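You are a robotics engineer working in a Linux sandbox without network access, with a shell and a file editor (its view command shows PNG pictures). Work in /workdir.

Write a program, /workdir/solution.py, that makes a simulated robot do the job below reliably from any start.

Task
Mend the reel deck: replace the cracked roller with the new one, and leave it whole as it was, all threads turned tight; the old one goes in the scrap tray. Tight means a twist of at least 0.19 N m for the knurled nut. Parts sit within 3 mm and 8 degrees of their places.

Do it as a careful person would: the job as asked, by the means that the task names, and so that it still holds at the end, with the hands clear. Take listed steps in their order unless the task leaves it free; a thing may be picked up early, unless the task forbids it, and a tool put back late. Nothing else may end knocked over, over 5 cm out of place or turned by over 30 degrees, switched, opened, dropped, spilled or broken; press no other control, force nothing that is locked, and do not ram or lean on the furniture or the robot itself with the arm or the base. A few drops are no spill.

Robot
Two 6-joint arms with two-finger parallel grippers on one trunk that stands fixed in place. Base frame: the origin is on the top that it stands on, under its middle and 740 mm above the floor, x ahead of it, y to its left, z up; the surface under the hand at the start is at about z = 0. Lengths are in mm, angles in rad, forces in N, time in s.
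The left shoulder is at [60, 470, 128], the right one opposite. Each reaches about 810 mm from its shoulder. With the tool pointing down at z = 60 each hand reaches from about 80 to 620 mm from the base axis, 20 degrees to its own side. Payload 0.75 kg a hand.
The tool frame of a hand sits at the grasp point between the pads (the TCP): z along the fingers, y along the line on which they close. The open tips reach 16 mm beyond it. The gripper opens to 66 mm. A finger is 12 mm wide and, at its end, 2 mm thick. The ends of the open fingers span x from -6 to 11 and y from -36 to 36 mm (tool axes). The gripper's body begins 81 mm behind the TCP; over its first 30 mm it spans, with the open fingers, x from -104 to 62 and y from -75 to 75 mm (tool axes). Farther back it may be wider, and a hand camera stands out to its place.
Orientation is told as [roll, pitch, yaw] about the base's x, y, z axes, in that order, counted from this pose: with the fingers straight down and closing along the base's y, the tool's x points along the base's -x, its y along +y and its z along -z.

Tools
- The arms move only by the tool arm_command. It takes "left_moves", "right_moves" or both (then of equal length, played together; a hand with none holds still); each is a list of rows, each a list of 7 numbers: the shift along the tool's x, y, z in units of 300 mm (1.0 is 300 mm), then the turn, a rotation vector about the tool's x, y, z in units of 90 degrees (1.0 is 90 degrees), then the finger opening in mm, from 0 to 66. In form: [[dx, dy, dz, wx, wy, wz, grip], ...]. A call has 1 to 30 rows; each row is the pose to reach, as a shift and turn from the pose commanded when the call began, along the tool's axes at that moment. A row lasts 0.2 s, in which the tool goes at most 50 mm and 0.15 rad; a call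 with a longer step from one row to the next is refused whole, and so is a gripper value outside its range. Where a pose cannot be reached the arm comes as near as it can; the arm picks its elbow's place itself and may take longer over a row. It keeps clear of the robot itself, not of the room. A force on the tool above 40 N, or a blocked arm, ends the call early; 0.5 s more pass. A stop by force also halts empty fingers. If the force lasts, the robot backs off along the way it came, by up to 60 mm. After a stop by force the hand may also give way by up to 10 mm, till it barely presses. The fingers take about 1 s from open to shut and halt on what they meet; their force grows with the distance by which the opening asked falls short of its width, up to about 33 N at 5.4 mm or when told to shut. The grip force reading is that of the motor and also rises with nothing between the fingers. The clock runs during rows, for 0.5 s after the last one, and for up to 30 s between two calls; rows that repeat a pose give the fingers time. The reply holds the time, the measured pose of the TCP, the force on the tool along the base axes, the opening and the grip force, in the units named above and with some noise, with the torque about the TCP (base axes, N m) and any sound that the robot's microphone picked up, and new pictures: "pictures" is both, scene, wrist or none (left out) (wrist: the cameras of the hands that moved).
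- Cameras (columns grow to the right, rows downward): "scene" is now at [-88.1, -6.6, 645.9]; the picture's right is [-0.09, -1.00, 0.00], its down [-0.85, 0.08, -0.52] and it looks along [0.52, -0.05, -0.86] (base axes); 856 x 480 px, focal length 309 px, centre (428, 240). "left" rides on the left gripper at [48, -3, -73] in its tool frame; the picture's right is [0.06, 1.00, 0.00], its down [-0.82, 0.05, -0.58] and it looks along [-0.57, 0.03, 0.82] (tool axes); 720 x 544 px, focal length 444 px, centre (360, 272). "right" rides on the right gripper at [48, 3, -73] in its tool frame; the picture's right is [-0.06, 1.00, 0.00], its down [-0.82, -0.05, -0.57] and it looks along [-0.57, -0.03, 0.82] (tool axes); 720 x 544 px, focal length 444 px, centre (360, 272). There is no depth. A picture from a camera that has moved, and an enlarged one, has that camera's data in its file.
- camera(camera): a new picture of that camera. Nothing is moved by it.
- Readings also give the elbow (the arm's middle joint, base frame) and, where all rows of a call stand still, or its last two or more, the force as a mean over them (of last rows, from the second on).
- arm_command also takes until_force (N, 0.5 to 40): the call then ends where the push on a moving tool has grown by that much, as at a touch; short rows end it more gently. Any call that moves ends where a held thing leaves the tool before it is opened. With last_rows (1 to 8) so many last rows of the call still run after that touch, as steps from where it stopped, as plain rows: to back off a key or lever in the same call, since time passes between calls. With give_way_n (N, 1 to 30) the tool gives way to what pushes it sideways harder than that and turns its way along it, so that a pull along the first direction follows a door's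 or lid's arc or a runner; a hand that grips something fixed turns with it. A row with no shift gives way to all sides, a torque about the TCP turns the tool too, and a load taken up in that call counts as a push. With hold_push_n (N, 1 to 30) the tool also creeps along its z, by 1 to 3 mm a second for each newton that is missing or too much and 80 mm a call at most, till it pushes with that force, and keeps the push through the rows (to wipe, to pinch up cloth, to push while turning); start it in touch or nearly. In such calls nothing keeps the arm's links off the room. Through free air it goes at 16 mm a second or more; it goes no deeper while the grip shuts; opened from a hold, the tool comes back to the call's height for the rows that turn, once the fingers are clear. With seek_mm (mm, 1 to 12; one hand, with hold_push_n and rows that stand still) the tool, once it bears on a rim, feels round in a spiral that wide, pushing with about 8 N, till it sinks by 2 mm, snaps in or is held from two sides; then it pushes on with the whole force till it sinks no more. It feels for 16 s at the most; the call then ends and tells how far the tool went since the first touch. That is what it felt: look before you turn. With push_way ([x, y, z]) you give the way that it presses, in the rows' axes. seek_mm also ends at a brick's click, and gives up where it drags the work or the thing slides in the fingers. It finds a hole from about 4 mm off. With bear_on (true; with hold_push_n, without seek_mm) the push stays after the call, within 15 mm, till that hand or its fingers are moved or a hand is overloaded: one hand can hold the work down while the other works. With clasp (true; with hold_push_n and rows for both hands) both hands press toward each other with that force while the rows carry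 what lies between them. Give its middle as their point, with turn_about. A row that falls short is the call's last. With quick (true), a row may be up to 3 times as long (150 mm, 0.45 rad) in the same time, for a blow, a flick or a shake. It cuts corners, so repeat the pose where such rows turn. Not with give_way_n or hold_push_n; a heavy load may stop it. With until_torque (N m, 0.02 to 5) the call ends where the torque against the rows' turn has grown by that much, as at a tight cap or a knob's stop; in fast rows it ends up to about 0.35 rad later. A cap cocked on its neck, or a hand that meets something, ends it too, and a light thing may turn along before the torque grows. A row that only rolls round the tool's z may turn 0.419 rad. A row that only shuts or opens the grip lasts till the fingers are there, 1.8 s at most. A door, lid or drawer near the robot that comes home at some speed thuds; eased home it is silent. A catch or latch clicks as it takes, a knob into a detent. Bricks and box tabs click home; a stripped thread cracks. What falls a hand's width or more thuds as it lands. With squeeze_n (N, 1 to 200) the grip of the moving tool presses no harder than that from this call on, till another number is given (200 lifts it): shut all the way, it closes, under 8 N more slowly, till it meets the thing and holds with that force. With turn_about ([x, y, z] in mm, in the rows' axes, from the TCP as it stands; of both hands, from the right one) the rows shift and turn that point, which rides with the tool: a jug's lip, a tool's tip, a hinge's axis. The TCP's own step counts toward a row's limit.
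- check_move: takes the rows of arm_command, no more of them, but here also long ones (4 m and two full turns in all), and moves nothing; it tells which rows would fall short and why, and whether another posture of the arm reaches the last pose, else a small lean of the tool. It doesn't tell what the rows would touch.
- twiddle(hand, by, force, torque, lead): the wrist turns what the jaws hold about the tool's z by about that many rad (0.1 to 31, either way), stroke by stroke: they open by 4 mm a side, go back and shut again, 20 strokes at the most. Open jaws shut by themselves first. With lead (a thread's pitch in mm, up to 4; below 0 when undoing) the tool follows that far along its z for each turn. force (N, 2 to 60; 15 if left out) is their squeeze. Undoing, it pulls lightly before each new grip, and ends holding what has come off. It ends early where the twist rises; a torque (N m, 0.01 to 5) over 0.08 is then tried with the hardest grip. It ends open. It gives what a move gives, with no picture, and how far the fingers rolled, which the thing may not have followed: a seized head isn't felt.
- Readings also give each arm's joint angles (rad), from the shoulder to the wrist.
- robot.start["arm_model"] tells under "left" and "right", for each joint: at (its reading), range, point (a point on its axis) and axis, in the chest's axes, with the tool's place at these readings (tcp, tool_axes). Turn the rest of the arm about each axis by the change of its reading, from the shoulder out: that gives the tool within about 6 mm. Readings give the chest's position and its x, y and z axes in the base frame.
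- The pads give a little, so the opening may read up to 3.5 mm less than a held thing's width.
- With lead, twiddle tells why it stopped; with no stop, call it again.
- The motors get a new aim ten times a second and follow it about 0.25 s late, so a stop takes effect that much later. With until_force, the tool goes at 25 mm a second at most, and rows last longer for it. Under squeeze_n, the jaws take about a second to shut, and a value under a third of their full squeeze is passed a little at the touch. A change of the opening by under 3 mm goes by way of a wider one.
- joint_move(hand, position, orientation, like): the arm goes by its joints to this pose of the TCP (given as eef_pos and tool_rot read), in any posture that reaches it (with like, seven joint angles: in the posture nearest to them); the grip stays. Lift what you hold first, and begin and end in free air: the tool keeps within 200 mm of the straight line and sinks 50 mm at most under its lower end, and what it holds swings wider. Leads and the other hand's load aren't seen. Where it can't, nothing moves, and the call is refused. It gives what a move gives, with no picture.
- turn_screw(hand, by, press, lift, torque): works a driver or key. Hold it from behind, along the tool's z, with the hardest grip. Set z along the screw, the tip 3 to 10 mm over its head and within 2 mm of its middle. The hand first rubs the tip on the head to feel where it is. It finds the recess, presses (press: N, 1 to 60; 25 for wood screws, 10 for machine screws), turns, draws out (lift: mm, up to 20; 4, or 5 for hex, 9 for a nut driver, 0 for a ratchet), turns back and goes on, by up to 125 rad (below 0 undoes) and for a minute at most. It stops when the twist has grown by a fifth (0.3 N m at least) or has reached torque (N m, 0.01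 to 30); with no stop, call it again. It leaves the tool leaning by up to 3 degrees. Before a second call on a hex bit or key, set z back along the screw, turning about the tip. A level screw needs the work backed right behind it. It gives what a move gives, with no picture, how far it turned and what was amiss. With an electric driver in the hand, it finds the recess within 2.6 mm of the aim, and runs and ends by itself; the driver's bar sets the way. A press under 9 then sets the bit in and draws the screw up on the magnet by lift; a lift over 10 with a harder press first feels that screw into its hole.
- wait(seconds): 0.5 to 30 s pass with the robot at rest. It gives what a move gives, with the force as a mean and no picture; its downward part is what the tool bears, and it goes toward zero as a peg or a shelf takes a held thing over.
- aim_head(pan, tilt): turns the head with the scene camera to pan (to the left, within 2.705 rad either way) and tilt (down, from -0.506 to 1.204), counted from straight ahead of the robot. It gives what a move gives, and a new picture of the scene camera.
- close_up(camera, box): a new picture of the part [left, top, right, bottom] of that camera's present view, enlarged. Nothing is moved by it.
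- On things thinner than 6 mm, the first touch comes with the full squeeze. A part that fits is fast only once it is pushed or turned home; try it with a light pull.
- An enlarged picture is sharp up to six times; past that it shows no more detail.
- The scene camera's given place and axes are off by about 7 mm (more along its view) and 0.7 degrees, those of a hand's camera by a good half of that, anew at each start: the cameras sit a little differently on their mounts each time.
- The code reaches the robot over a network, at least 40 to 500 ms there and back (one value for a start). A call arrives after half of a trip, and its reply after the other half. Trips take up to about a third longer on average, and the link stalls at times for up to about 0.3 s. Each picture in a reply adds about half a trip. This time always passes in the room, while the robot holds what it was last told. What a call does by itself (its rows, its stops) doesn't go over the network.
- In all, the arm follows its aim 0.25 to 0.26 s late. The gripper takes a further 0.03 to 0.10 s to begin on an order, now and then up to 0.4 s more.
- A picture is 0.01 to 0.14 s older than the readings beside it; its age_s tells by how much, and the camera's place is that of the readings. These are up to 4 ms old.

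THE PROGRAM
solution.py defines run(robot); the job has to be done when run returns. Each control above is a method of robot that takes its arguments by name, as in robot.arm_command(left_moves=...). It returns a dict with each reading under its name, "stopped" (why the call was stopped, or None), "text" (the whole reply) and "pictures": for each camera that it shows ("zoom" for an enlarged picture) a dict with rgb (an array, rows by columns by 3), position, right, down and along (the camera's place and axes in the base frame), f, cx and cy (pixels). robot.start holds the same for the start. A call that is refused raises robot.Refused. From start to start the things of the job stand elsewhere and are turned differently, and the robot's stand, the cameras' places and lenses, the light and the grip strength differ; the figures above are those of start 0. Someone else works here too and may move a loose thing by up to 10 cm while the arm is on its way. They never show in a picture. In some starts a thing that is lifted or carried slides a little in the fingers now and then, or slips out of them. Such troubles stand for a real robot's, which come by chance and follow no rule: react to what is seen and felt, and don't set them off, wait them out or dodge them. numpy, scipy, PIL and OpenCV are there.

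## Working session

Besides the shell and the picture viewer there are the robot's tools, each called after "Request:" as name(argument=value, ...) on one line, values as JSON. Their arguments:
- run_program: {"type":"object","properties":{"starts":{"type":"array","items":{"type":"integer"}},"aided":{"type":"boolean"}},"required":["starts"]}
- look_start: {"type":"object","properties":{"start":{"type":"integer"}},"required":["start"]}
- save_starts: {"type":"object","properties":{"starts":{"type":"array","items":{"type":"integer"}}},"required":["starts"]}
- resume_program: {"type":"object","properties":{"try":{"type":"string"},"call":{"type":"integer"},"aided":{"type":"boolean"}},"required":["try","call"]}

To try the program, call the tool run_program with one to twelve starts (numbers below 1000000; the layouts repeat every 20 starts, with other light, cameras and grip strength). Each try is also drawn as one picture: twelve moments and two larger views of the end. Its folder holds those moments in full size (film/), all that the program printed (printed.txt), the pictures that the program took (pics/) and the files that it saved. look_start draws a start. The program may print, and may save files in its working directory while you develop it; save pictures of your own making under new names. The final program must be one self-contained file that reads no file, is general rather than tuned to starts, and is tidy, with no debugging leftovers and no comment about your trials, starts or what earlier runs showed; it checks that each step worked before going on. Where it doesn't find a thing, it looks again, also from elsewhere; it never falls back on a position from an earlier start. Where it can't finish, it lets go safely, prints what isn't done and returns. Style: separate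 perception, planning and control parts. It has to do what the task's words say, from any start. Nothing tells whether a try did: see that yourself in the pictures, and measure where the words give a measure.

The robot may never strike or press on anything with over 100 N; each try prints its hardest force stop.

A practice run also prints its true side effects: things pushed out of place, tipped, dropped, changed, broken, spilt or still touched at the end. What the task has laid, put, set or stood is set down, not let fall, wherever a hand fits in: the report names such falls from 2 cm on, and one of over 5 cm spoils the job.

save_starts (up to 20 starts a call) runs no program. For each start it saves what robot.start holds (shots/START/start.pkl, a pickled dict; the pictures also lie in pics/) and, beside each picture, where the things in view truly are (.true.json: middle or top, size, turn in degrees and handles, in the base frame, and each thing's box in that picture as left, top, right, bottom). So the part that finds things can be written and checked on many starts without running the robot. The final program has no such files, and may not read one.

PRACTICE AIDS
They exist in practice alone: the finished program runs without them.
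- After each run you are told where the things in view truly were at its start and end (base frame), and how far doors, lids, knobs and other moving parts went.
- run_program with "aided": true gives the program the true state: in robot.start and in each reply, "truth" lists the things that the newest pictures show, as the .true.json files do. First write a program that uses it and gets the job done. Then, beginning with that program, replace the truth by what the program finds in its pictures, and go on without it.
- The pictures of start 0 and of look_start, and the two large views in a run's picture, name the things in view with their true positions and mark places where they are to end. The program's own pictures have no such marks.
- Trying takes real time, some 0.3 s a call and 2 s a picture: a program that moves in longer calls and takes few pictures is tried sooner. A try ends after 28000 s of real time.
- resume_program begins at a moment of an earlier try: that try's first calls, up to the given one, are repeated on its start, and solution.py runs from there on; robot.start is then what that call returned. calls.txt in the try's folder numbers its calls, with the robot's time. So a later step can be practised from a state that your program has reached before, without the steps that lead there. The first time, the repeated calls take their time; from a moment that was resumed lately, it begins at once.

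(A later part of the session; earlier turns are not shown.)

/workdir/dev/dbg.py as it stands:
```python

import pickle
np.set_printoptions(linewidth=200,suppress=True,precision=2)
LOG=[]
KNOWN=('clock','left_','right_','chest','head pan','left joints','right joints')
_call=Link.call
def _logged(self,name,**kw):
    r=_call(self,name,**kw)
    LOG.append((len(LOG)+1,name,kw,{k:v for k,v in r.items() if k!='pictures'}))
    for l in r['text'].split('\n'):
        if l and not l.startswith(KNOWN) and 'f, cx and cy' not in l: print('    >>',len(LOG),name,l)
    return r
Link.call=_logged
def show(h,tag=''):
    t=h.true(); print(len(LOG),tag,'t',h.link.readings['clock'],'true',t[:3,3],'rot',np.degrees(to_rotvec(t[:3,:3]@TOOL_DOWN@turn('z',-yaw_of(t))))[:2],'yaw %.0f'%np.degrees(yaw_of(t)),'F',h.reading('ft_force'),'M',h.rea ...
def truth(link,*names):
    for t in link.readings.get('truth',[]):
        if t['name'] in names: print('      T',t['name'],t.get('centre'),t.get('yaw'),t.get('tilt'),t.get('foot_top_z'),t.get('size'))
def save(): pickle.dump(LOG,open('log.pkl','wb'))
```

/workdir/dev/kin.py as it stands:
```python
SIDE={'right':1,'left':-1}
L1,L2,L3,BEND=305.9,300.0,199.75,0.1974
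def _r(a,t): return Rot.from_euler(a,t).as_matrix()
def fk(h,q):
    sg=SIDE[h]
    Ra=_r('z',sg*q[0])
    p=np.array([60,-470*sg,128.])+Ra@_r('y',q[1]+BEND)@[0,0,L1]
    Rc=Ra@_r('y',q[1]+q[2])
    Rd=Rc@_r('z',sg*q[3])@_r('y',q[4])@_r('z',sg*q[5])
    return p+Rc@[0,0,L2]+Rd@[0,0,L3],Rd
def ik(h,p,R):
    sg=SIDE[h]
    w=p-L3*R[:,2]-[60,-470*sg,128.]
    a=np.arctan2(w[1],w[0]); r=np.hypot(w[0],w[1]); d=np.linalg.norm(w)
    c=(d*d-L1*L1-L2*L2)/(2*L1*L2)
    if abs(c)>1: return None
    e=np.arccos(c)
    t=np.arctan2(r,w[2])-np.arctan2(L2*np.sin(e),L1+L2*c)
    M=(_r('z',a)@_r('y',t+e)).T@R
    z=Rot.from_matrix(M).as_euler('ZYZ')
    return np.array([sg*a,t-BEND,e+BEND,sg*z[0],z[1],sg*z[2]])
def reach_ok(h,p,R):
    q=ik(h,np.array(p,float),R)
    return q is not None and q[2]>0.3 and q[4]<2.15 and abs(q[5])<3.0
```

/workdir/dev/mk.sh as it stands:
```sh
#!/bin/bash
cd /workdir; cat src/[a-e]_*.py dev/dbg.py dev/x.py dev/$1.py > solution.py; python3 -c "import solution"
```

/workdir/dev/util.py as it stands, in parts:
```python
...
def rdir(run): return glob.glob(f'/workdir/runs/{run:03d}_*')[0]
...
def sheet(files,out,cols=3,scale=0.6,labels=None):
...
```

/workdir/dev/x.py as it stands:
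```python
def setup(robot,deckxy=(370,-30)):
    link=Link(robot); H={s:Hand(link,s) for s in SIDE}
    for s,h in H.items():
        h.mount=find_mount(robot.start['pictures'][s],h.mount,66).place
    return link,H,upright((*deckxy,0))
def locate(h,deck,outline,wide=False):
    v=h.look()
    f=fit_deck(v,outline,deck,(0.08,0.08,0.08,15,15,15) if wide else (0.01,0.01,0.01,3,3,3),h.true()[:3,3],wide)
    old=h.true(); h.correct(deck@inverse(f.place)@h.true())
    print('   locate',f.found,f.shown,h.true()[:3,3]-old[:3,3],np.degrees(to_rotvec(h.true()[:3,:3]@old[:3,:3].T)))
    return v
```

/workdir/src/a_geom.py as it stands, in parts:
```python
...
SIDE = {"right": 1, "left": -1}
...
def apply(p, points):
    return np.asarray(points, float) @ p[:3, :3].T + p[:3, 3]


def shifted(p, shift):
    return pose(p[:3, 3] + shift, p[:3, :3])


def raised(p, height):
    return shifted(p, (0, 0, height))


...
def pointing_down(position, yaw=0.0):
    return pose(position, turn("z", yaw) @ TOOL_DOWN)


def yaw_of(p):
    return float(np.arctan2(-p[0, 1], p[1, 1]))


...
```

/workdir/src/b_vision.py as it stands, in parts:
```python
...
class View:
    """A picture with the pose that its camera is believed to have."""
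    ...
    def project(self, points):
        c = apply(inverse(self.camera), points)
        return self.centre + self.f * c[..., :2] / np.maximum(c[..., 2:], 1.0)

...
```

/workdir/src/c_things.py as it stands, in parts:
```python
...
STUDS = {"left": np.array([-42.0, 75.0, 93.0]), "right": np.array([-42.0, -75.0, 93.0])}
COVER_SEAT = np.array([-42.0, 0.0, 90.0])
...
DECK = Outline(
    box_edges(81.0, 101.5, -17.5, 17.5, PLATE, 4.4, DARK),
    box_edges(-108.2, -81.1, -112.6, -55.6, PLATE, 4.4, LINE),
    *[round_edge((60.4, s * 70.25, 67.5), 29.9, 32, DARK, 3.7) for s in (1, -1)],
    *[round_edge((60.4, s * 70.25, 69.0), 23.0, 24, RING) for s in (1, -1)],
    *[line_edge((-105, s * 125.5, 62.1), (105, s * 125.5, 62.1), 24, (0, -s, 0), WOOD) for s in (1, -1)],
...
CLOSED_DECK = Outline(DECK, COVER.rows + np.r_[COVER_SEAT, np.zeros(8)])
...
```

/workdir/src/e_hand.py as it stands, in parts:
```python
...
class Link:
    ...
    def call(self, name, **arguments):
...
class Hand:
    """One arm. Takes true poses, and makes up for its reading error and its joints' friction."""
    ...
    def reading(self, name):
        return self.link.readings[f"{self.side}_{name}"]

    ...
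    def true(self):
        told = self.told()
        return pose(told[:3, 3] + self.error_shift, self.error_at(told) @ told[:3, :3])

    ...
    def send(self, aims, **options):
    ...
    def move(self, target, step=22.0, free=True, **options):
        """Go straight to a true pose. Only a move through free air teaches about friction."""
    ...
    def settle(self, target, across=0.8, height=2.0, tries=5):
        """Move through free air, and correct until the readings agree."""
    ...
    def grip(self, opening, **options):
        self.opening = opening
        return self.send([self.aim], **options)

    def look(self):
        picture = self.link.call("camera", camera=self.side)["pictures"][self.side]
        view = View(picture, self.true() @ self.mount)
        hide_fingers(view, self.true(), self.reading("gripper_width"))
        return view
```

View /workdir/runs/006_start0/film.png

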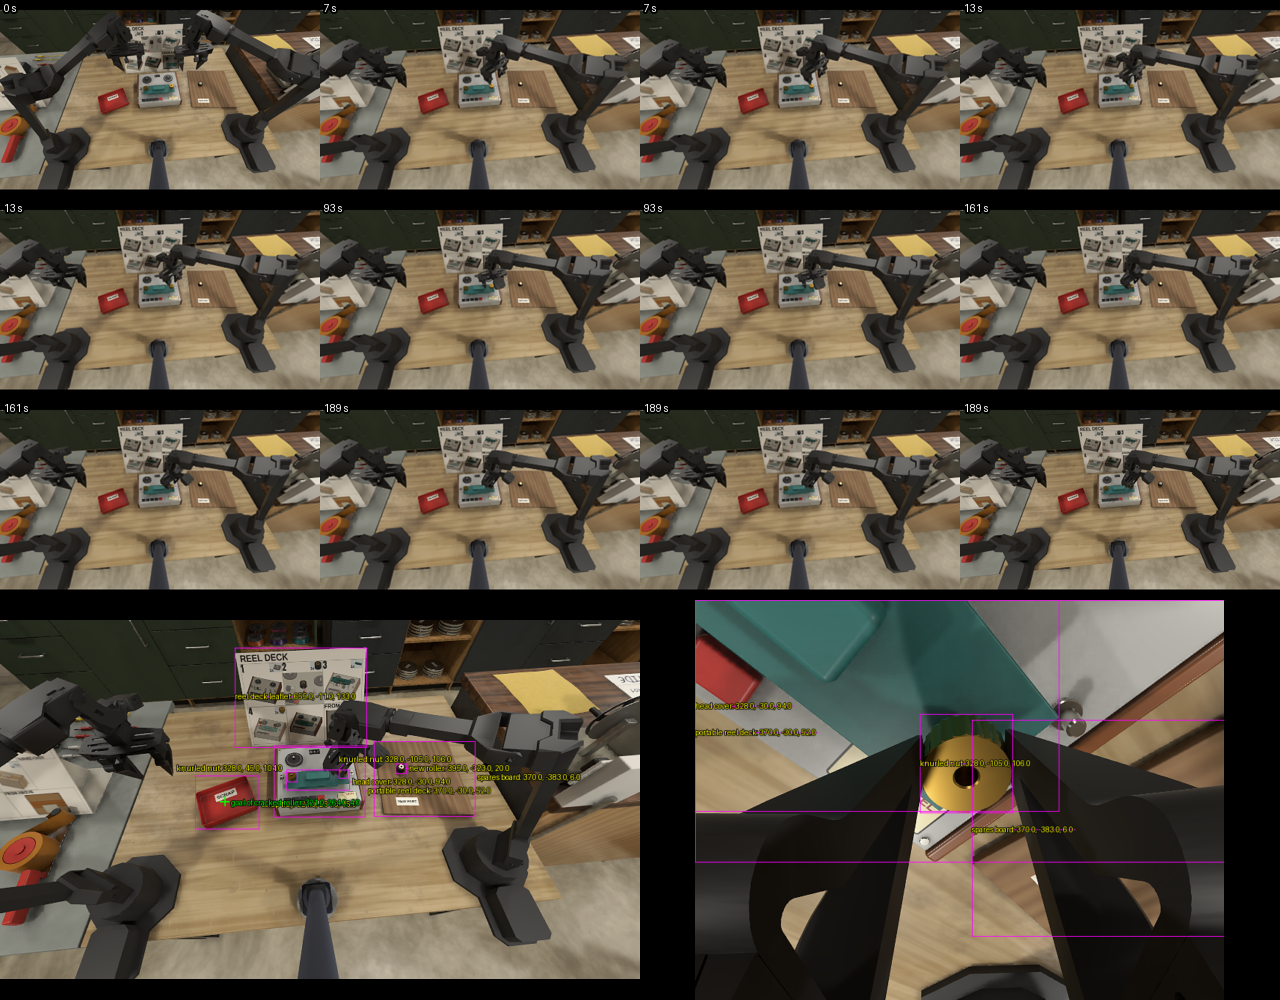

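```bash
cd /workdir
sed -i "s/if l and not l.startswith(KNOWN) and/if l and l!='taken' and not l.startswith(KNOWN) and/" dev/dbg.py
python3 - <<'EOF'
s=open('/workdir/src/e_hand.py').read()
s=s.replace('''    def look(self):''','''    def roll(self, angle, step=0.4, **options):
        """Turn the last joint alone; positive is clockwise seen from above."""
        count = int(np.ceil(abs(angle) / step))
        change = np.array([0, 0, 0, 0, 0, SIDE[self.side] * angle / count])
        return self.send([self.aim + change * k for k in (*range(1, count + 1), count)], **options)

    def wrist(self):
        """The last joint's angle, counted as in roll."""
        return SIDE[self.side] * self.reading("joint angles")[-1]

    def look(self):''')
open('/workdir/src/e_hand.py','w').write(s)
EOF
cat > dev/e4.py <<'EOF'
def run(robot):
    link,H,deck=setup(robot)
    try:
        H['left'].settle(pointing_down((280,350,230)),5,5)
        h=H['right']; stud=apply(deck,STUDS['right'])
        h.settle(pointing_down(stud+(-20,0,100),0.6),3,3)
        locate(h,deck,CLOSED_DECK,True)
        h.grip(40)
        h.settle(pointing_down(stud+(0,0,50),0.0)); locate(h,deck,CLOSED_DECK)
        h.settle(pointing_down(stud+(0,0,23),0.0)); show(h)
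        h.grip(0,squeeze_n=25); show(h,'shut'); locate(h,deck,CLOSED_DECK)
        for k in range(12):
            h.roll(-0.025); print(round(h.wrist()-h.aim[5],3),h.reading('moment')[2],end=' | ')
        print(); truth(link,'knurled nut')
        for k in range(12):
            h.roll(0.03); print(round(h.wrist()-h.aim[5],3),h.reading('moment')[2],end=' | ')
        print(); truth(link,'knurled nut')
        h.roll(-2.4-h.wrist()); show(h); 
        for k in range(8):
            h.grip(36); h.roll(2.4-h.wrist()); h.grip(0); show(h,'shut'); h.roll(-2.4-h.wrist()); show(h,'turned')
            locate(h,deck,CLOSED_DECK); truth(link,'knurled nut')
    finally: save()
EOF
dev/mk.sh e4
```

```text
(no output)
```

Request:
run_program(starts=[0], aided=true)

```text
start 0: the program ran to its end; ended at 111 s after 76 calls; force stops 0; side effects: reel nut is still touched; picture: runs/007_start0/film.png
truly, at the start (base frame, mm): new roller middle [395.0, -323.0, 20.0], turned -61.0 degrees; head cover middle [328.0, -30.0, 94.0], turned -90.0 degrees; knurled nut middle [328.0, 45.0, 104.0], turned -90.0 degrees; knurled nut middle [328.0, -105.0, 104.0], turned -90.0 degrees; scrap tray inside top [321.0, 264.0, 4.0], turned -70.0 degrees; portable reel deck middle [370.0, -30.0, 52.0], turned -90.0 degrees; scrap tray middle [321.0, 264.0, 15.0], turned -70.0 degrees; spares board middle [370.0, -383.0, 6.0], turned -96.0 degrees; reel deck leaflet middle [655.0, -11.0, 133.0], turned -91.0 degrees
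truly, at the end (base frame, mm): new roller middle [395.0, -323.0, 20.0], turned -61.0 degrees; head cover middle [328.0, -30.0, 94.0], turned -90.0 degrees; knurled nut middle [328.0, 45.0, 104.0], turned -90.0 degrees; knurled nut middle [328.0, -105.0, 111.0], turned 113.0 degrees; scrap tray inside top [321.0, 264.0, 4.0], turned -70.0 degrees; portable reel deck middle [370.0, -30.0, 52.0], turned -90.0 degrees; scrap tray middle [321.0, 264.0, 15.0], turned -70.0 degrees; spares board middle [370.0, -383.0, 6.0], turned -96.0 degrees; reel deck leaflet middle [655.0, -11.0, 133.0], turned -91.0 degrees
 0 [93.0, 116.0] [26.0, 26.0, 23.0]
      T knurled nut [328.0, -105.0, 107.0] -165.0 0 [96.0, 119.0] [26.0, 26.0, 23.0]
54 shut t 72.3 true [ 328.   -105.26  111.99] rot [-0.93 -0.16] yaw -81 F [-0.1, -0.9, 0.9] M [-0.04, -0.24, 0.01] w 23.3 22.6
55 turned t 75.5 true [ 327.5  -104.66  112.49] rot [-0.83 -0.17] yaw -166 F [-3.1, -2.8, -1.1] M [0.3, -0.17, -0.05] w 23.3 22.4
   locate 26 47 [0.66 0.   0.87] [ 0.07 -0.04  0.42]
      T knurled nut [328.0, 45.0, 104.0] -90.0 0 [93.0, 116.0] [26.0, 26.0, 23.0]
      T knurled nut [328.0, -105.0, 108.0] 105.0 0 [97.0, 120.0] [26.0, 26.0, 23.0]
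59 shut t 81.1 true [ 328.66 -105.06  112.56] rot [-0.8 -0.2] yaw -80 F [-4.1, -8.4, 0.4] M [0.28, -0.29, -0.01] w 23.1 22.8
60 turned t 84.3 true [ 328.46 -104.66  113.56] rot [-0.67 -0.09] yaw -166 F [2.4, 1.6, 4.9] M [0.13, -0.03, -0.05] w 23.1 22.9
   locate 25 46 [ 0.    0.02 -0.03] [ 0.01 -0.12  0.07]
      T knurled nut [328.0, 45.0, 104.0] -90.0 0 [93.0, 116.0] [26.0, 26.0, 23.0]
      T knurled nut [328.0, -105.0, 109.0] 16.0 0 [97.0, 120.0] [26.0, 26.0, 23.0]
64 shut t 90.2 true [ 328.67 -104.14  113.03] rot [-0.66 -0.4 ] yaw -80 F [-4.4, -6.3, 0.1] M [0.25, -0.34, 0.03] w 22.9 22.8
65 turned t 93.4 true [ 329.07 -104.64  113.63] rot [-0.62 -0.37] yaw -166 F [0.6, -0.4, 1.5] M [0.16, -0.18, -0.01] w 22.8 22.4
   locate 20 48 [0.13 0.63 1.33] [ 0.24  0.48 -0.55]
      T knurled nut [328.0, 45.0, 104.0] -90.0 0 [93.0, 116.0] [26.0, 26.0, 23.0]
      T knurled nut [328.0, -105.0, 110.0] -71.0 0 [98.0, 121.0] [26.0, 26.0, 23.0]
69 shut t 99.3 true [ 328.8  -103.91  114.35] rot [-0.49  0.11] yaw -81 F [2.5, 1.8, 3.2] M [0.09, 0.15, 0.01] w 22.8 23.0
70 turned t 102.5 true [ 329.1  -104.11  114.85] rot [-0.5   0.14] yaw -167 F [0.8, -0.4, 1.2] M [0.09, -0.16, -0.01] w 22.8 22.3
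   locate 21 46 [-0.55 -0.38 -1.72] [-0.22 -0.23 -0.  ]
      T knurled nut [328.0, 45.0, 104.0] -90.0 0 [93.0, 116.0] [26.0, 26.0, 23.0]
      T knurled nut [328.0, -105.0, 110.0] -157.0 0 [99.0, 122.0] [26.0, 26.0, 23.0]
74 shut t 107.9 true [ 328.35 -104.88  112.43] rot [-0.88 -0.08] yaw -81 F [-0.4, 0.2, 1.3] M [-0.06, -0.11, 0.02] w 22.5 22.9
75 turned t 111.1 true [ 328.05 -104.08  112.43] rot [-0.66 -0.09] yaw -167 F [0.7, -0.6, 2.2] M [0.31, -0.11, -0.07] w 22.5 22.5
   locate 22 46 [ 0.03 -0.29 -0.02] [-0.07  0.01  0.1 ]
      T knurled nut [328.0, 45.0, 104.0] -90.0 0 [93.0, 116.0] [26.0, 26.0, 23.0]
      T knurled nut [328.0, -105.0, 111.0] 113.0 1 [99.0, 122.0] [26.0, 26.0, 23.0]
```

```bash
cd /workdir && grep -v "45.0, 104" $(ls -d runs/* | tail -1)/printed.txt | head -32 | cut -c1-260
```

```text
   locate 221 225 [ 2.59 -3.99  0.86] [-1.56  0.46  2.81]
   locate 95 96 [-0.14  0.18 -0.45] [-0.06 -0.11  0.09]
9  t 12.3 true [ 328.15 -105.1   116.41] rot [-0.02  0.17] yaw -0 F [2.3, 2.7, 4.1] M [-0.23, 0.19, 0.04] w 40.0 0.1
10 shut t 13.6 true [ 327.55 -105.1   114.21] rot [-0.02 -0.06] yaw -0 F [0.0, 0.1, 3.8] M [0.02, -0.13, 0.01] w 25.0 22.3
   locate 69 81 [0.43 0.17 0.59] [-0.1   0.25 -0.01]
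0.004 -0.07 | 0.001 -0.09 | 0.007 -0.01 | 0.01 -0.11 | 0.005 -0.02 | 0.002 -0.1 | 0.006 -0.05 | 0.005 -0.08 | -0.0 -0.06 | 0.004 -0.04 | 0.001 -0.04 | 0.011 -0.07 | 
      T knurled nut [328.0, -105.0, 105.0] -74.0 0 [93.0, 116.0] [26.0, 26.0, 23.0]
-0.007 0.11 | -0.008 0.06 | -0.006 0.06 | -0.008 0.09 | -0.005 0.11 | -0.014 0.06 | -0.013 0.13 | -0.011 0.1 | -0.012 0.12 | -0.014 0.15 | -0.014 0.12 | -0.014 0.12 | 
      T knurled nut [328.0, -105.0, 104.0] -93.0 0 [93.0, 116.0] [26.0, 26.0, 23.0]
36  t 40.0 true [ 327.98 -104.84  115.2 ] rot [-0.34  0.22] yaw -167 F [0.8, -0.5, 7.2] M [-0.02, 0.07, -0.08] w 25.0 21.7
39 shut t 45.4 true [ 328.48 -105.64  113.4 ] rot [-0.56  0.28] yaw -80 F [1.4, 0.4, 2.8] M [-0.17, -0.11, 0.07] w 25.0 23.0
40 turned t 48.5 true [ 327.28 -104.94  114.1 ] rot [-0.54  0.36] yaw -166 F [-2.1, -3.1, 3.3] M [0.23, -0.12, -0.08] w 25.0 22.3
   locate 27 50 [0.57 0.06 0.17] [-0.27 -0.35  0.05]
      T knurled nut [328.0, -105.0, 106.0] 12.0 0 [94.0, 117.0] [26.0, 26.0, 23.0]
44 shut t 54.2 true [ 328.45 -104.47  113.37] rot [-0.8  -0.24] yaw -80 F [1.6, -0.6, 3.6] M [-0.2, -0.12, 0.02] w 25.0 22.7
45 turned t 57.4 true [ 328.45 -104.47  113.87] rot [-0.64 -0.17] yaw -166 F [1.9, 2.4, 3.7] M [0.14, 0.0, -0.06] w 25.0 22.9
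   locate 25 50 [-0.13 -0.2  -0.26] [-0.02 -0.03 -0.3 ]
      T knurled nut [328.0, -105.0, 107.0] -76.0 0 [95.0, 118.0] [26.0, 26.0, 23.0]
49 shut t 63.1 true [ 328.62 -105.27  112.81] rot [-0.82 -0.26] yaw -80 F [-4.0, -7.5, -0.4] M [0.32, -0.3, 0.05] w 25.0 22.9
50 turned t 66.3 true [ 328.22 -104.97  113.41] rot [-0.8  -0.12] yaw -166 F [0.9, -0.4, 4.7] M [0.2, -0.22, -0.04] w 25.0 22.8
   locate 25 50 [-0.42  0.21 -0.32] [-0.02 -0.06 -0.14]
      T knurled nut [328.0, -105.0, 107.0] -165.0 0 [96.0, 119.0] [26.0, 26.0, 23.0]
54 shut t 72.3 true [ 328.   -105.26  111.99] rot [-0.93 -0.16] yaw -81 F [-0.1, -0.9, 0.9] M [-0.04, -0.24, 0.01] w 23.3 22.6
55 turned t 75.5 true [ 327.5  -104.66  112.49] rot [-0.83 -0.17] yaw -166 F [-3.1, -2.8, -1.1] M [0.3, -0.17, -0.05] w 23.3 22.4
   locate 26 47 [0.66 0.   0.87] [ 0.07 -0.04  0.42]
      T knurled nut [328.0, -105.0, 108.0] 105.0 0 [97.0, 120.0] [26.0, 26.0, 23.0]
59 shut t 81.1 true [ 328.66 -105.06  112.56] rot [-0.8 -0.2] yaw -80 F [-4.1, -8.4, 0.4] M [0.28, -0.29, -0.01] w 23.1 22.8
60 turned t 84.3 true [ 328.46 -104.66  113.56] rot [-0.67 -0.09] yaw -166 F [2.4, 1.6, 4.9] M [0.13, -0.03, -0.05] w 23.1 22.9
   locate 25 46 [ 0.    0.02 -0.03] [ 0.01 -0.12  0.07]
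      T knurled nut [328.0, -105.0, 109.0] 16.0 0 [97.0, 120.0] [26.0, 26.0, 23.0]
64 shut t 90.2 true [ 328.67 -104.14  113.03] rot [-0.66 -0.4 ] yaw -80 F [-4.4, -6.3, 0.1] M [0.25, -0.34, 0.03] w 22.9 22.8
65 turned t 93.4 true [ 329.07 -104.64  113.63] rot [-0.62 -0.37] yaw -166 F [0.6, -0.4, 1.5] M [0.16, -0.18, -0.01] w 22.8 22.4
```

```bash
cd /workdir
cat > dev/e5.py <<'EOF'
def nut(link,y):
    return [(t['centre'],t['yaw'],t['tilt']) for t in link.readings.get('truth',[]) if t['name']=='knurled nut' and abs(t['centre'][1]-y)<40]
def run(robot):
    link,H,deck=setup(robot)
    try:
        H['right'].settle(pointing_down((280,-350,230)),5,5)
        h=H['left']; stud=apply(deck,STUDS['left'])
        h.settle(pointing_down(stud+(-20,0,100),-0.6),3,3)
        locate(h,deck,CLOSED_DECK,True)
        h.grip(40)
        h.settle(pointing_down(stud+(0,0,50),0.0)); locate(h,deck,CLOSED_DECK)
        h.settle(pointing_down(stud+(0,0,26),0.0)); show(h)
        h.grip(0,squeeze_n=200); show(h,'shut'); locate(h,deck,CLOSED_DECK)
        for k in range(40):
            h.roll(0.05); m=h.reading('moment')[2]; r=h.send([h.aim]*4)
            print(k,'yaw %.1f'%np.degrees(yaw_of(h.true())),round(-(h.aim[5])-h.wrist(),3),m,h.reading('moment')[2],nut(link,45)[0][1],h.reading('gripper_width'))
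        show(h); truth(link,'portable reel deck')
        h.grip(40); h.settle(pointing_down(stud+(0,0,80),0.0)); h.settle(pointing_down((280,350,230)),5,5)
        h=H['right']; stud=apply(deck,STUDS['right'])
        h.settle(pointing_down(stud+(-20,0,100),0.6),3,3)
        locate(h,deck,CLOSED_DECK,True)
        h.grip(38)
        h.settle(pointing_down(stud+(0,0,50),0.6)); locate(h,deck,CLOSED_DECK)
        rise=0
        for k in range(14):
            h.roll(2.4-h.wrist()); h.settle(pointing_down(stud+(0,0,26+rise),yaw_of(h.true())))
            h.grip(0,squeeze_n=25); h.roll(-2.4-h.wrist()); rise+=4.8/6.28
            z=h.true()[2,3]
            if k>=4:
                t=h.true(); h.move(raised(t,10),free=False); print(k,'rise',rise,'z',z,'->',h.true()[2,3],h.reading('ft_force'),h.reading('gripper_width'),nut(link,-105))
                if h.true()[2,3]-z>6: break
                h.move(t,free=False)
            h.grip(38)
        h.move(raised(h.true(),25)); h.settle(pointing_down(h.true()[:3,3],0.6)); locate(h,deck,CLOSED_DECK); show(h); print(nut(link,-105))
        h.settle(shifted(h.true(),(-25,-15,15))); locate(h,deck,CLOSED_DECK)
    finally: save()
EOF
dev/mk.sh e5
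```

```text
(no output)
```

Request:
run_program(starts=[0], aided=true)

```text
start 0: the program ran to its end; ended at 231 s after 166 calls; force stops 0; side effects: reel nut is still touched; picture: runs/008_start0/film.png
truly, at the start (base frame, mm): new roller middle [395.0, -323.0, 20.0], turned -61.0 degrees; head cover middle [328.0, -30.0, 94.0], turned -90.0 degrees; knurled nut middle [328.0, 45.0, 104.0], turned -90.0 degrees; knurled nut middle [328.0, -105.0, 104.0], turned -90.0 degrees; scrap tray inside top [321.0, 264.0, 4.0], turned -70.0 degrees; portable reel deck middle [370.0, -30.0, 52.0], turned -90.0 degrees; scrap tray middle [321.0, 264.0, 15.0], turned -70.0 degrees; spares board middle [370.0, -383.0, 6.0], turned -96.0 degrees; reel deck leaflet middle [655.0, -11.0, 133.0], turned -91.0 degrees
truly, at the end (base frame, mm): new roller middle [395.0, -323.0, 20.0], turned -61.0 degrees; head cover middle [328.0, -30.0, 94.0], turned -90.0 degrees; knurled nut middle [328.0, 45.0, 104.0], turned -127.0 degrees; knurled nut middle [303.0, -118.0, 156.0], turned 140.0 degrees; scrap tray inside top [321.0, 264.0, 4.0], turned -70.0 degrees; portable reel deck middle [370.0, -30.0, 52.0], turned -90.0 degrees; scrap tray middle [321.0, 264.0, 15.0], turned -70.0 degrees; spares board middle [370.0, -383.0, 6.0], turned -96.0 degrees; reel deck leaflet middle [655.0, -11.0, 133.0], turned -91.0 degrees
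truly, parts that move: film viewer take-up reel turns from 0 (shut) to 360 (open) degrees: 0 at the start, 0 to 0 on the way, 0 at the end
6 yaw -18.9 0.015 0.32 0.2 -108.0 24.7
7 yaw -21.7 0.018 0.36 0.26 -109.0 24.7
8 yaw -24.8 0.013 0.41 0.21 -110.0 24.7
9 yaw -27.2 0.02 0.28 0.22 -111.0 24.7
10 yaw -30.3 0.017 0.33 0.23 -111.0 24.7
11 yaw -33.1 0.017 0.33 0.31 -112.0 24.8
12 yaw -36.0 0.018 0.34 0.26 -113.0 24.8
13 yaw -38.7 0.019 0.41 0.32 -113.0 25.0
14 yaw -41.4 0.025 0.51 0.37 -114.0 25.0
15 yaw -44.1 0.027 0.49 0.34 -115.0 25.0
16 yaw -47.0 0.024 0.53 0.36 -117.0 24.7
17 yaw -49.7 0.029 0.48 0.34 -117.0 24.7
18 yaw -53.0 0.019 0.43 0.29 -118.0 24.6
19 yaw -55.7 0.024 0.47 0.34 -119.0 24.6
20 yaw -58.3 0.027 0.46 0.38 -119.0 24.6
21 yaw -61.9 0.016 0.34 0.22 -120.0 24.3
22 yaw -64.1 0.026 0.43 0.31 -120.0 24.2
23 yaw -67.6 0.015 0.24 0.18 -120.0 24.2
24 yaw -70.0 0.023 0.31 0.26 -121.0 24.2
25 yaw -72.8 0.024 0.35 0.27 -121.0 24.4
26 yaw -75.5 0.027 0.38 0.29 -122.0 24.4
27 yaw -78.6 0.021 0.4 0.3 -122.0 24.1
28 yaw -81.1 0.027 0.45 0.34 -123.0 24.1
29 yaw -84.3 0.021 0.33 0.27 -123.0 24.2
30 yaw -86.9 0.026 0.38 0.34 -123.0 24.3
31 yaw -90.1 0.02 0.37 0.33 -124.0 24.4
32 yaw -92.6 0.025 0.38 0.25 -124.0 24.2
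33 yaw -95.5 0.026 0.43 0.36 -124.0 24.1
34 yaw -98.3 0.027 0.48 0.36 -125.0 24.2
35 yaw -101.5 0.02 0.36 0.24 -125.0 23.9
36 yaw -104.0 0.024 0.3 0.24 -126.0 23.9
37 yaw -107.1 0.022 0.35 0.33 -126.0 23.8
38 yaw -109.3 0.03 0.45 0.34 -126.0 23.8
39 yaw -112.7 0.021 0.28 0.25 -127.0 23.5
96  t 112.0 true [330.63  51.01 121.28] rot [0.82 0.29] yaw -113 F [-1.0, 4.6, 0.0] M [0.3, 0.06, 0.25] w 23.5 33.4
      T portable reel deck [370.0, -30.0, 52.0] -90.0 0 [0.0, 104.0] [270.0, 234.0, 104.0]
   locate 221 225 [ 2.76 -3.8   0.91] [-1.6   0.52  2.8 ]
   locate 138 141 [-0.06 -0.05 -0.45] [-0.03 -0.    0.12]
4 rise 3.8216560509554136 z 120.8605231978259 -> 124.26052319782589 [-4.6, -4.4, -19.7] 25.0 [([328.0, -105.0, 108.0], -163.0, 0)]
5 rise 4.585987261146497 z 123.26052319782589 -> 126.8605231978259 [-2.3, -4.0, -20.5] 25.0 [([328.0, -105.0, 109.0], 111.0, 0)]
6 rise 5.350318471337579 z 124.06052319782589 -> 127.3605231978259 [-4.6, -4.0, -20.9] 25.1 [([328.0, -105.0, 110.0], 25.0, 0)]
7 rise 6.114649681528662 z 124.26052319782589 -> 133.0605231978259 [0.3, -0.2, -7.9] 25.1 [([327.0, -104.0, 119.0], -60.0, 0)]
   locate 102 111 [0.09 0.15 0.09] [-0.02 -0.06  0.01]
162  t 227.9 true [ 327.59 -103.5   155.25] rot [-0.21 -0.02] yaw 34 F [-7.7, -12.3, -4.1] M [-0.05, 0.07, 0.02] w 25.1 22.4
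[([328.0, -103.0, 141.0], 140.0, 0)]
   locate 127 134 [-0.29  0.03 -0.29] [-0.02  0.03 -0.06]
```

```bash
cd /workdir && head -52 $(ls -d runs/* | tail -1)/printed.txt | cut -c1-200
```

```text
   locate 221 232 [-1.44 -6.58  1.25] [-1.05 -1.96  3.41]
   locate 82 90 [ 0.17  0.3  -0.58] [ 0.29 -0.18 -0.15]
14  t 16.5 true [328.73  44.91 119.27] rot [ 0.07 -0.03] yaw 0 F [1.7, 0.5, -5.5] M [-0.09, -0.04, 0.01] w 40.0 0.0
15 shut t 17.5 true [328.73  44.81 119.47] rot [ 0.07 -0.03] yaw 0 F [5.4, -7.5, 0.3] M [0.33, 0.3, 0.0] w 24.7 32.6
   locate 58 66 [ 0.   -0.01  0.31] [ 0.05  0.28 -0.  ]
0 yaw -2.1 0.008 0.11 0.08 -92.0 24.7
1 yaw -5.2 0.004 0.12 0.08 -95.0 24.7
2 yaw -7.9 0.008 0.18 0.13 -98.0 24.7
3 yaw -10.7 0.006 0.26 0.08 -101.0 24.7
4 yaw -13.4 0.011 0.26 0.13 -103.0 24.7
5 yaw -16.1 0.014 0.3 0.19 -106.0 24.7
6 yaw -18.9 0.015 0.32 0.2 -108.0 24.7
7 yaw -21.7 0.018 0.36 0.26 -109.0 24.7
8 yaw -24.8 0.013 0.41 0.21 -110.0 24.7
9 yaw -27.2 0.02 0.28 0.22 -111.0 24.7
10 yaw -30.3 0.017 0.33 0.23 -111.0 24.7
11 yaw -33.1 0.017 0.33 0.31 -112.0 24.8
12 yaw -36.0 0.018 0.34 0.26 -113.0 24.8
13 yaw -38.7 0.019 0.41 0.32 -113.0 25.0
14 yaw -41.4 0.025 0.51 0.37 -114.0 25.0
15 yaw -44.1 0.027 0.49 0.34 -115.0 25.0
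16 yaw -47.0 0.024 0.53 0.36 -117.0 24.7
17 yaw -49.7 0.029 0.48 0.34 -117.0 24.7
18 yaw -53.0 0.019 0.43 0.29 -118.0 24.6
19 yaw -55.7 0.024 0.47 0.34 -119.0 24.6
20 yaw -58.3 0.027 0.46 0.38 -119.0 24.6
21 yaw -61.9 0.016 0.34 0.22 -120.0 24.3
22 yaw -64.1 0.026 0.43 0.31 -120.0 24.2
23 yaw -67.6 0.015 0.24 0.18 -120.0 24.2
24 yaw -70.0 0.023 0.31 0.26 -121.0 24.2
25 yaw -72.8 0.024 0.35 0.27 -121.0 24.4
26 yaw -75.5 0.027 0.38 0.29 -122.0 24.4
27 yaw -78.6 0.021 0.4 0.3 -122.0 24.1
28 yaw -81.1 0.027 0.45 0.34 -123.0 24.1
29 yaw -84.3 0.021 0.33 0.27 -123.0 24.2
30 yaw -86.9 0.026 0.38 0.34 -123.0 24.3
31 yaw -90.1 0.02 0.37 0.33 -124.0 24.4
32 yaw -92.6 0.025 0.38 0.25 -124.0 24.2
33 yaw -95.5 0.026 0.43 0.36 -124.0 24.1
34 yaw -98.3 0.027 0.48 0.36 -125.0 24.2
35 yaw -101.5 0.02 0.36 0.24 -125.0 23.9
36 yaw -104.0 0.024 0.3 0.24 -126.0 23.9
37 yaw -107.1 0.022 0.35 0.33 -126.0 23.8
38 yaw -109.3 0.03 0.45 0.34 -126.0 23.8
39 yaw -112.7 0.021 0.28 0.25 -127.0 23.5
96  t 112.0 true [330.63  51.01 121.28] rot [0.82 0.29] yaw -113 F [-1.0, 4.6, 0.0] M [0.3, 0.06, 0.25] w 23.5 33.4
      T portable reel deck [370.0, -30.0, 52.0] -90.0 0 [0.0, 104.0] [270.0, 234.0, 104.0]
   locate 221 225 [ 2.76 -3.8   0.91] [-1.6   0.52  2.8 ]
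   locate 138 141 [-0.06 -0.05 -0.45] [-0.03 -0.    0.12]
4 rise 3.8216560509554136 z 120.8605231978259 -> 124.26052319782589 [-4.6, -4.4, -19.7] 25.0 [([328.0, -105.0, 108.0], -163.0, 0)]
5 rise 4.585987261146497 z 123.26052319782589 -> 126.8605231978259 [-2.3, -4.0, -20.5] 25.0 [([328.0, -105.0, 109.0], 111.0, 0)]
6 rise 5.350318471337579 z 124.06052319782589 -> 127.3605231978259 [-4.6, -4.0, -20.9] 25.1 [([328.0, -105.0, 110.0], 25.0, 0)]
```

```bash
cd /workdir
python3 -c "
exec(open('dev/util.py').read())
fs=sorted(glob.glob(rdir(8)+'/pics/*_right.png')); print(fs[-3:])
sheet(fs[-2:],'view/a.png',2,1.0)"
```

```text
['/workdir/runs/008_start0/pics/126_right.png', '/workdir/runs/008_start0/pics/193_right.png', '/workdir/runs/008_start0/pics/197_right.png']
```

View /workdir/view/a.png

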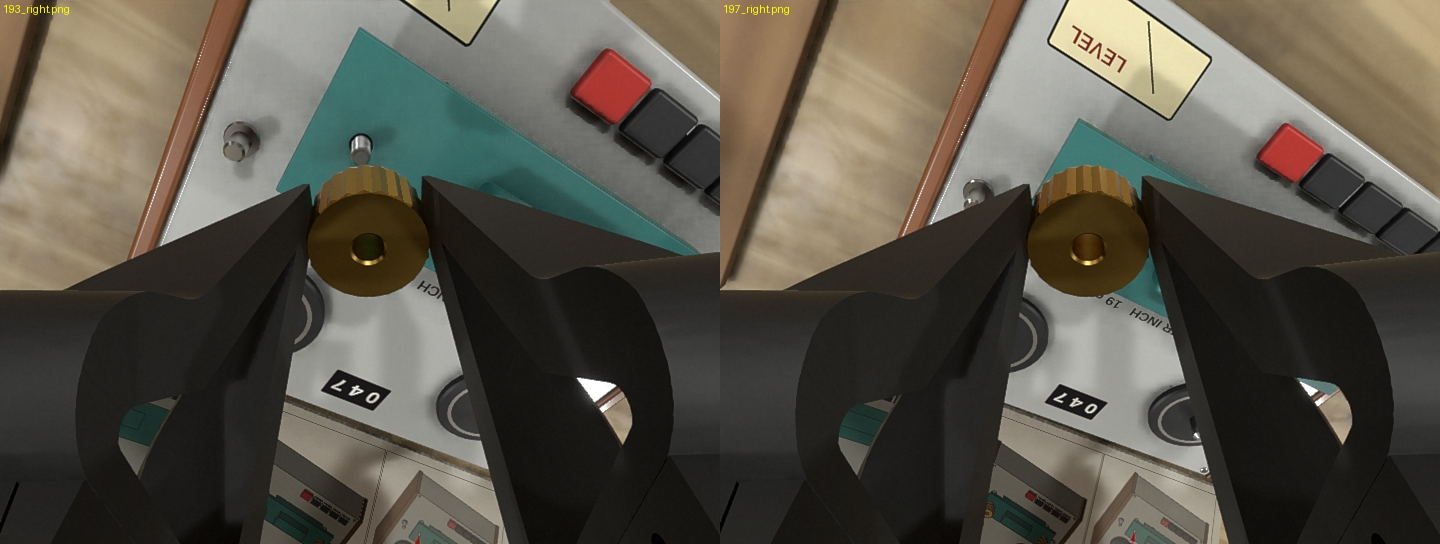

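```bash
cd /workdir && cat > dev/e6.py <<'EOF'
def things(link,name):
    return [(t['centre'],t['yaw'],t['tilt'],t['foot_top_z']) for t in link.readings.get('truth',[]) if t['name']==name]
def unscrew(h,deck):
    stud=apply(deck,STUDS[h.side]); yaw=0.6*SIDE[h.side]
    h.settle(pointing_down(stud+(-20,0,100),yaw),3,3); locate(h,deck,CLOSED_DECK,True)
    h.grip(38)
    h.settle(pointing_down(stud+(0,0,50),yaw)); locate(h,deck,CLOSED_DECK)
    h.settle(pointing_down(stud+(0,0,26),yaw)); locate(h,deck,CLOSED_DECK)
    rise=0
    for k in range(8):
        h.roll(2.6-h.wrist()); h.settle(pointing_down(stud+(0,0,26+rise),yaw_of(h.true())))
        h.grip(0,squeeze_n=25); h.roll(-2.6-h.wrist()); rise+=5.2/6.28
        h.grip(38)
    h.roll(-yaw+yaw_of(h.true())) ; show(h)
    h.settle(pointing_down(stud+(0,0,26+6),yaw)); locate(h,deck,CLOSED_DECK); h.grip(0); locate(h,deck,CLOSED_DECK); print(things(h.link,'knurled nut'))
    h.move(raised(h.true(),14),step=3,free=False,until_force=12); show(h,'lifted')
    h.settle(pointing_down(stud+(0,0,60),yaw),3,3); locate(h,deck,CLOSED_DECK); print(things(h.link,'knurled nut'))
def park(h,xy,z,yaw,name,op):
    h.settle(pointing_down((*xy,150),yaw),3,3); h.settle(pointing_down((*xy,z+12),yaw),2,1); h.look(); show(h,'over'); print(things(h.link,name))
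    h.move(pointing_down((*xy,z-2),yaw),step=3,free=False); show(h,'down'); print(things(h.link,name))
    h.grip(op); h.look(); show(h,'open'); h.settle(pointing_down((*xy,z+45),yaw),3,3); h.look(); print(things(h.link,name)); h.settle(pointing_down((*xy,160),yaw),3,3); h.look()
def run(robot):
    link,H,deck=setup(robot)
    try:
        H['right'].settle(pointing_down((280,-350,230)),5,5)
        h=H['left']; unscrew(h,deck); park(h,(170,170),26,-0.6,'knurled nut',40); h.settle(pointing_down((280,350,230)),5,5)
        h=H['right']; unscrew(h,deck); park(h,(170,-190),26,0.6,'knurled nut',40)
        c=apply(deck,COVER_SEAT)
        h.settle(pointing_down(c+(0,0,70),1.57),3,3); locate(h,deck,CLOSED_DECK)
        h.settle(pointing_down(c+(0,0,45),1.57)); locate(h,deck,CLOSED_DECK)
        h.settle(pointing_down(c+(0,0,22),1.57)); h.grip(0,squeeze_n=200); locate(h,deck,CLOSED_DECK); show(h,'cover')
        h.move(raised(h.true(),25),step=3,free=False,until_force=15); show(h,'lifted'); print(things(link,'head cover'))
        h.settle(pointing_down(c+(0,0,65),1.57),3,3); locate(h,deck,DECK); print(things(link,'head cover'))
        park(h,(160,-40),32,1.57,'head cover',40)
        for d,yaw in(((-40,-30,110),0),((0,-60,100),1.57),((0,-30,60),1.57),((0,-30,60),0.6)):
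            h.settle(pointing_down(c+d,yaw),3,3); locate(h,deck,DECK)
        truth(link,'cracked roller','head cover')
        h.settle(pointing_down((280,-350,230)),5,5)
        v=View(link.call('aim_head',pan=0.0,tilt=1.05)['pictures']['scene']); u,w=v.project(c)
        link.call('close_up',camera='scene',box=[int(u-75),int(w-42),int(u+75),int(w+42)])
    finally: save()
EOF
dev/mk.sh e6
```

```text
(no output)
```

Request:
run_program(starts=[0], aided=true)

```text
start 0: the program ran to its end; ended at 304 s after 221 calls; force stops 0; side effects: none; picture: runs/009_start0/film.png
truly, at the start (base frame, mm): new roller middle [395.0, -323.0, 20.0], turned -61.0 degrees; head cover middle [328.0, -30.0, 94.0], turned -90.0 degrees; knurled nut middle [328.0, 45.0, 104.0], turned -90.0 degrees; knurled nut middle [328.0, -105.0, 104.0], turned -90.0 degrees; scrap tray inside top [321.0, 264.0, 4.0], turned -70.0 degrees; portable reel deck middle [370.0, -30.0, 52.0], turned -90.0 degrees; scrap tray middle [321.0, 264.0, 15.0], turned -70.0 degrees; spares board middle [370.0, -383.0, 6.0], turned -96.0 degrees; reel deck leaflet middle [655.0, -11.0, 133.0], turned -91.0 degrees
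truly, at the end (base frame, mm): new roller middle [395.0, -323.0, 20.0], turned -61.0 degrees; head cover middle [161.0, -43.0, 14.0], turned -90.0 degrees; knurled nut middle [168.0, 170.0, 12.0], turned 122.0 degrees; knurled nut middle [284.0, -100.0, 75.0], turned 91.0 degrees; cracked roller middle [328.0, -55.0, 75.0], turned -90.0 degrees; scrap tray inside top [321.0, 264.0, 4.0], turned -70.0 degrees; scrap tray middle [321.0, 264.0, 15.0], turned -70.0 degrees; spares board middle [370.0, -383.0, 6.0], turned -96.0 degrees; film viewer plug middle [197.0, -685.0, 215.0], turned 90.0 degrees; portable reel deck middle [370.0, -30.0, 52.0], turned -90.0 degrees; film viewer cord middle [214.0, -752.0, 134.0]; film viewer take-up reel middle [312.0, -779.0, 260.0], turned to 0.0 degrees (shut 0.0, open 360.0)
truly, parts that move: film viewer take-up reel turns from 0 (shut) to 360 (open) degrees: 0 at the start, 0 to 0 on the way, 0 at the end
 joint 6 at its end (1 is at the shoulder); short by 8.0 mm and 0.087 rad)
[([168.0, 170.0, 12.0], 122.0, 0, [0.0, 23.0]), ([284.0, -100.0, 75.0], 91.0, 90, [57.0, 93.0])]
    >> 178 arm_command right hand out of reach, approached as far as the arm can: row 1 (row 1: joint 6 at its end (1 is at the shoulder); short by 5.0 mm and 0.07 rad)
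    >> 179 arm_command right hand out of reach, approached as far as the arm can: row 1 (row 1: joint 6 at its end (1 is at the shoulder); short by 6.0 mm and 0.087 rad)
    >> 180 arm_command right hand out of reach, approached as far as the arm can: row 1 (row 1: joint 6 at its end (1 is at the shoulder); short by 6.0 mm and 0.087 rad)
    >> 181 arm_command right hand out of reach, approached as far as the arm can: row 1 (row 1: joint 6 at its end (1 is at the shoulder); short by 6.0 mm and 0.087 rad)
    >> 182 arm_command right hand out of reach, approached as far as the arm can: row 1 (row 1: joint 6 at its end (1 is at the shoulder); short by 6.0 mm and 0.087 rad)
   locate 80 86 [-1.02 -0.18 -0.54] [-0.08 -0.03 -0.19]
   locate 55 68 [ 0.24 -0.07 -0.19] [-0.04  0.01  0.06]
   locate 25 37 [ 0.72  0.17 -0.61] [-0.36  0.48 -0.13]
195 cover t 269.4 true [328.26 -29.51 113.28] rot [-0.14  0.52] yaw 90 F [9.7, 15.5, 1.0] M [-0.26, 0.06, 0.04] w 23.1 33.3
196 lifted t 272.2 true [327.96 -29.51 134.28] rot [-0.14  0.4 ] yaw 90 F [-0.1, -1.6, -7.6] M [0.32, -0.13, 0.01] w 23.1 32.7
[([328.0, -30.0, 114.0], -90.0, 0, [101.0, 128.0])]
   locate 30 46 [0.1  0.41 1.17] [ 0.12 -0.05  0.13]
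[([328.0, -30.0, 136.0], -90.0, 0, [122.0, 150.0])]
202 over t 278.5 true [159.26 -40.1   43.85] rot [ 0.48 -0.08] yaw 90 F [0.8, 3.0, 4.0] M [-0.28, -0.01, 0.01] w 23.1 32.8
[([161.0, -42.0, 23.0], -90.0, 0, [9.0, 37.0])]
203 down t 280.4 true [159.16 -40.7   34.35] rot [0.14 0.1 ] yaw 90 F [-1.7, -2.8, 10.4] M [-0.69, 0.22, 0.01] w 23.1 33.5
[([161.0, -42.0, 14.0], -90.0, 0, [0.0, 27.0])]
205 open t 281.4 true [160.06 -40.2   30.75] rot [0.08 0.1 ] yaw 90 F [-0.5, -1.3, 5.8] M [-0.34, 0.03, 0.0] w 40.0 0.0
[([161.0, -43.0, 14.0], -90.0, 0, [0.0, 27.0])]
   locate 170 176 [-0.11 -0.33  0.17] [ 0.48 -0.02 -0.01]
   locate 92 114 [ 0.09 -0.01  0.07] [-0.26  0.17  0.11]
   locate 56 72 [ 0.13 -0.12 -0.11] [-0.02 -0.03 -0.01]
   locate 116 116 [-0.61 -0.05 -0.56] [ 0.16 -0.16  0.01]
      T head cover [161.0, -43.0, 14.0] -90.0 0 [0.0, 27.0] [184.0, 56.0, 27.0]
      T cracked roller [328.0, -55.0, 75.0] -90.0 0 [66.0, 84.0] [30.0, 30.0, 18.0]
```

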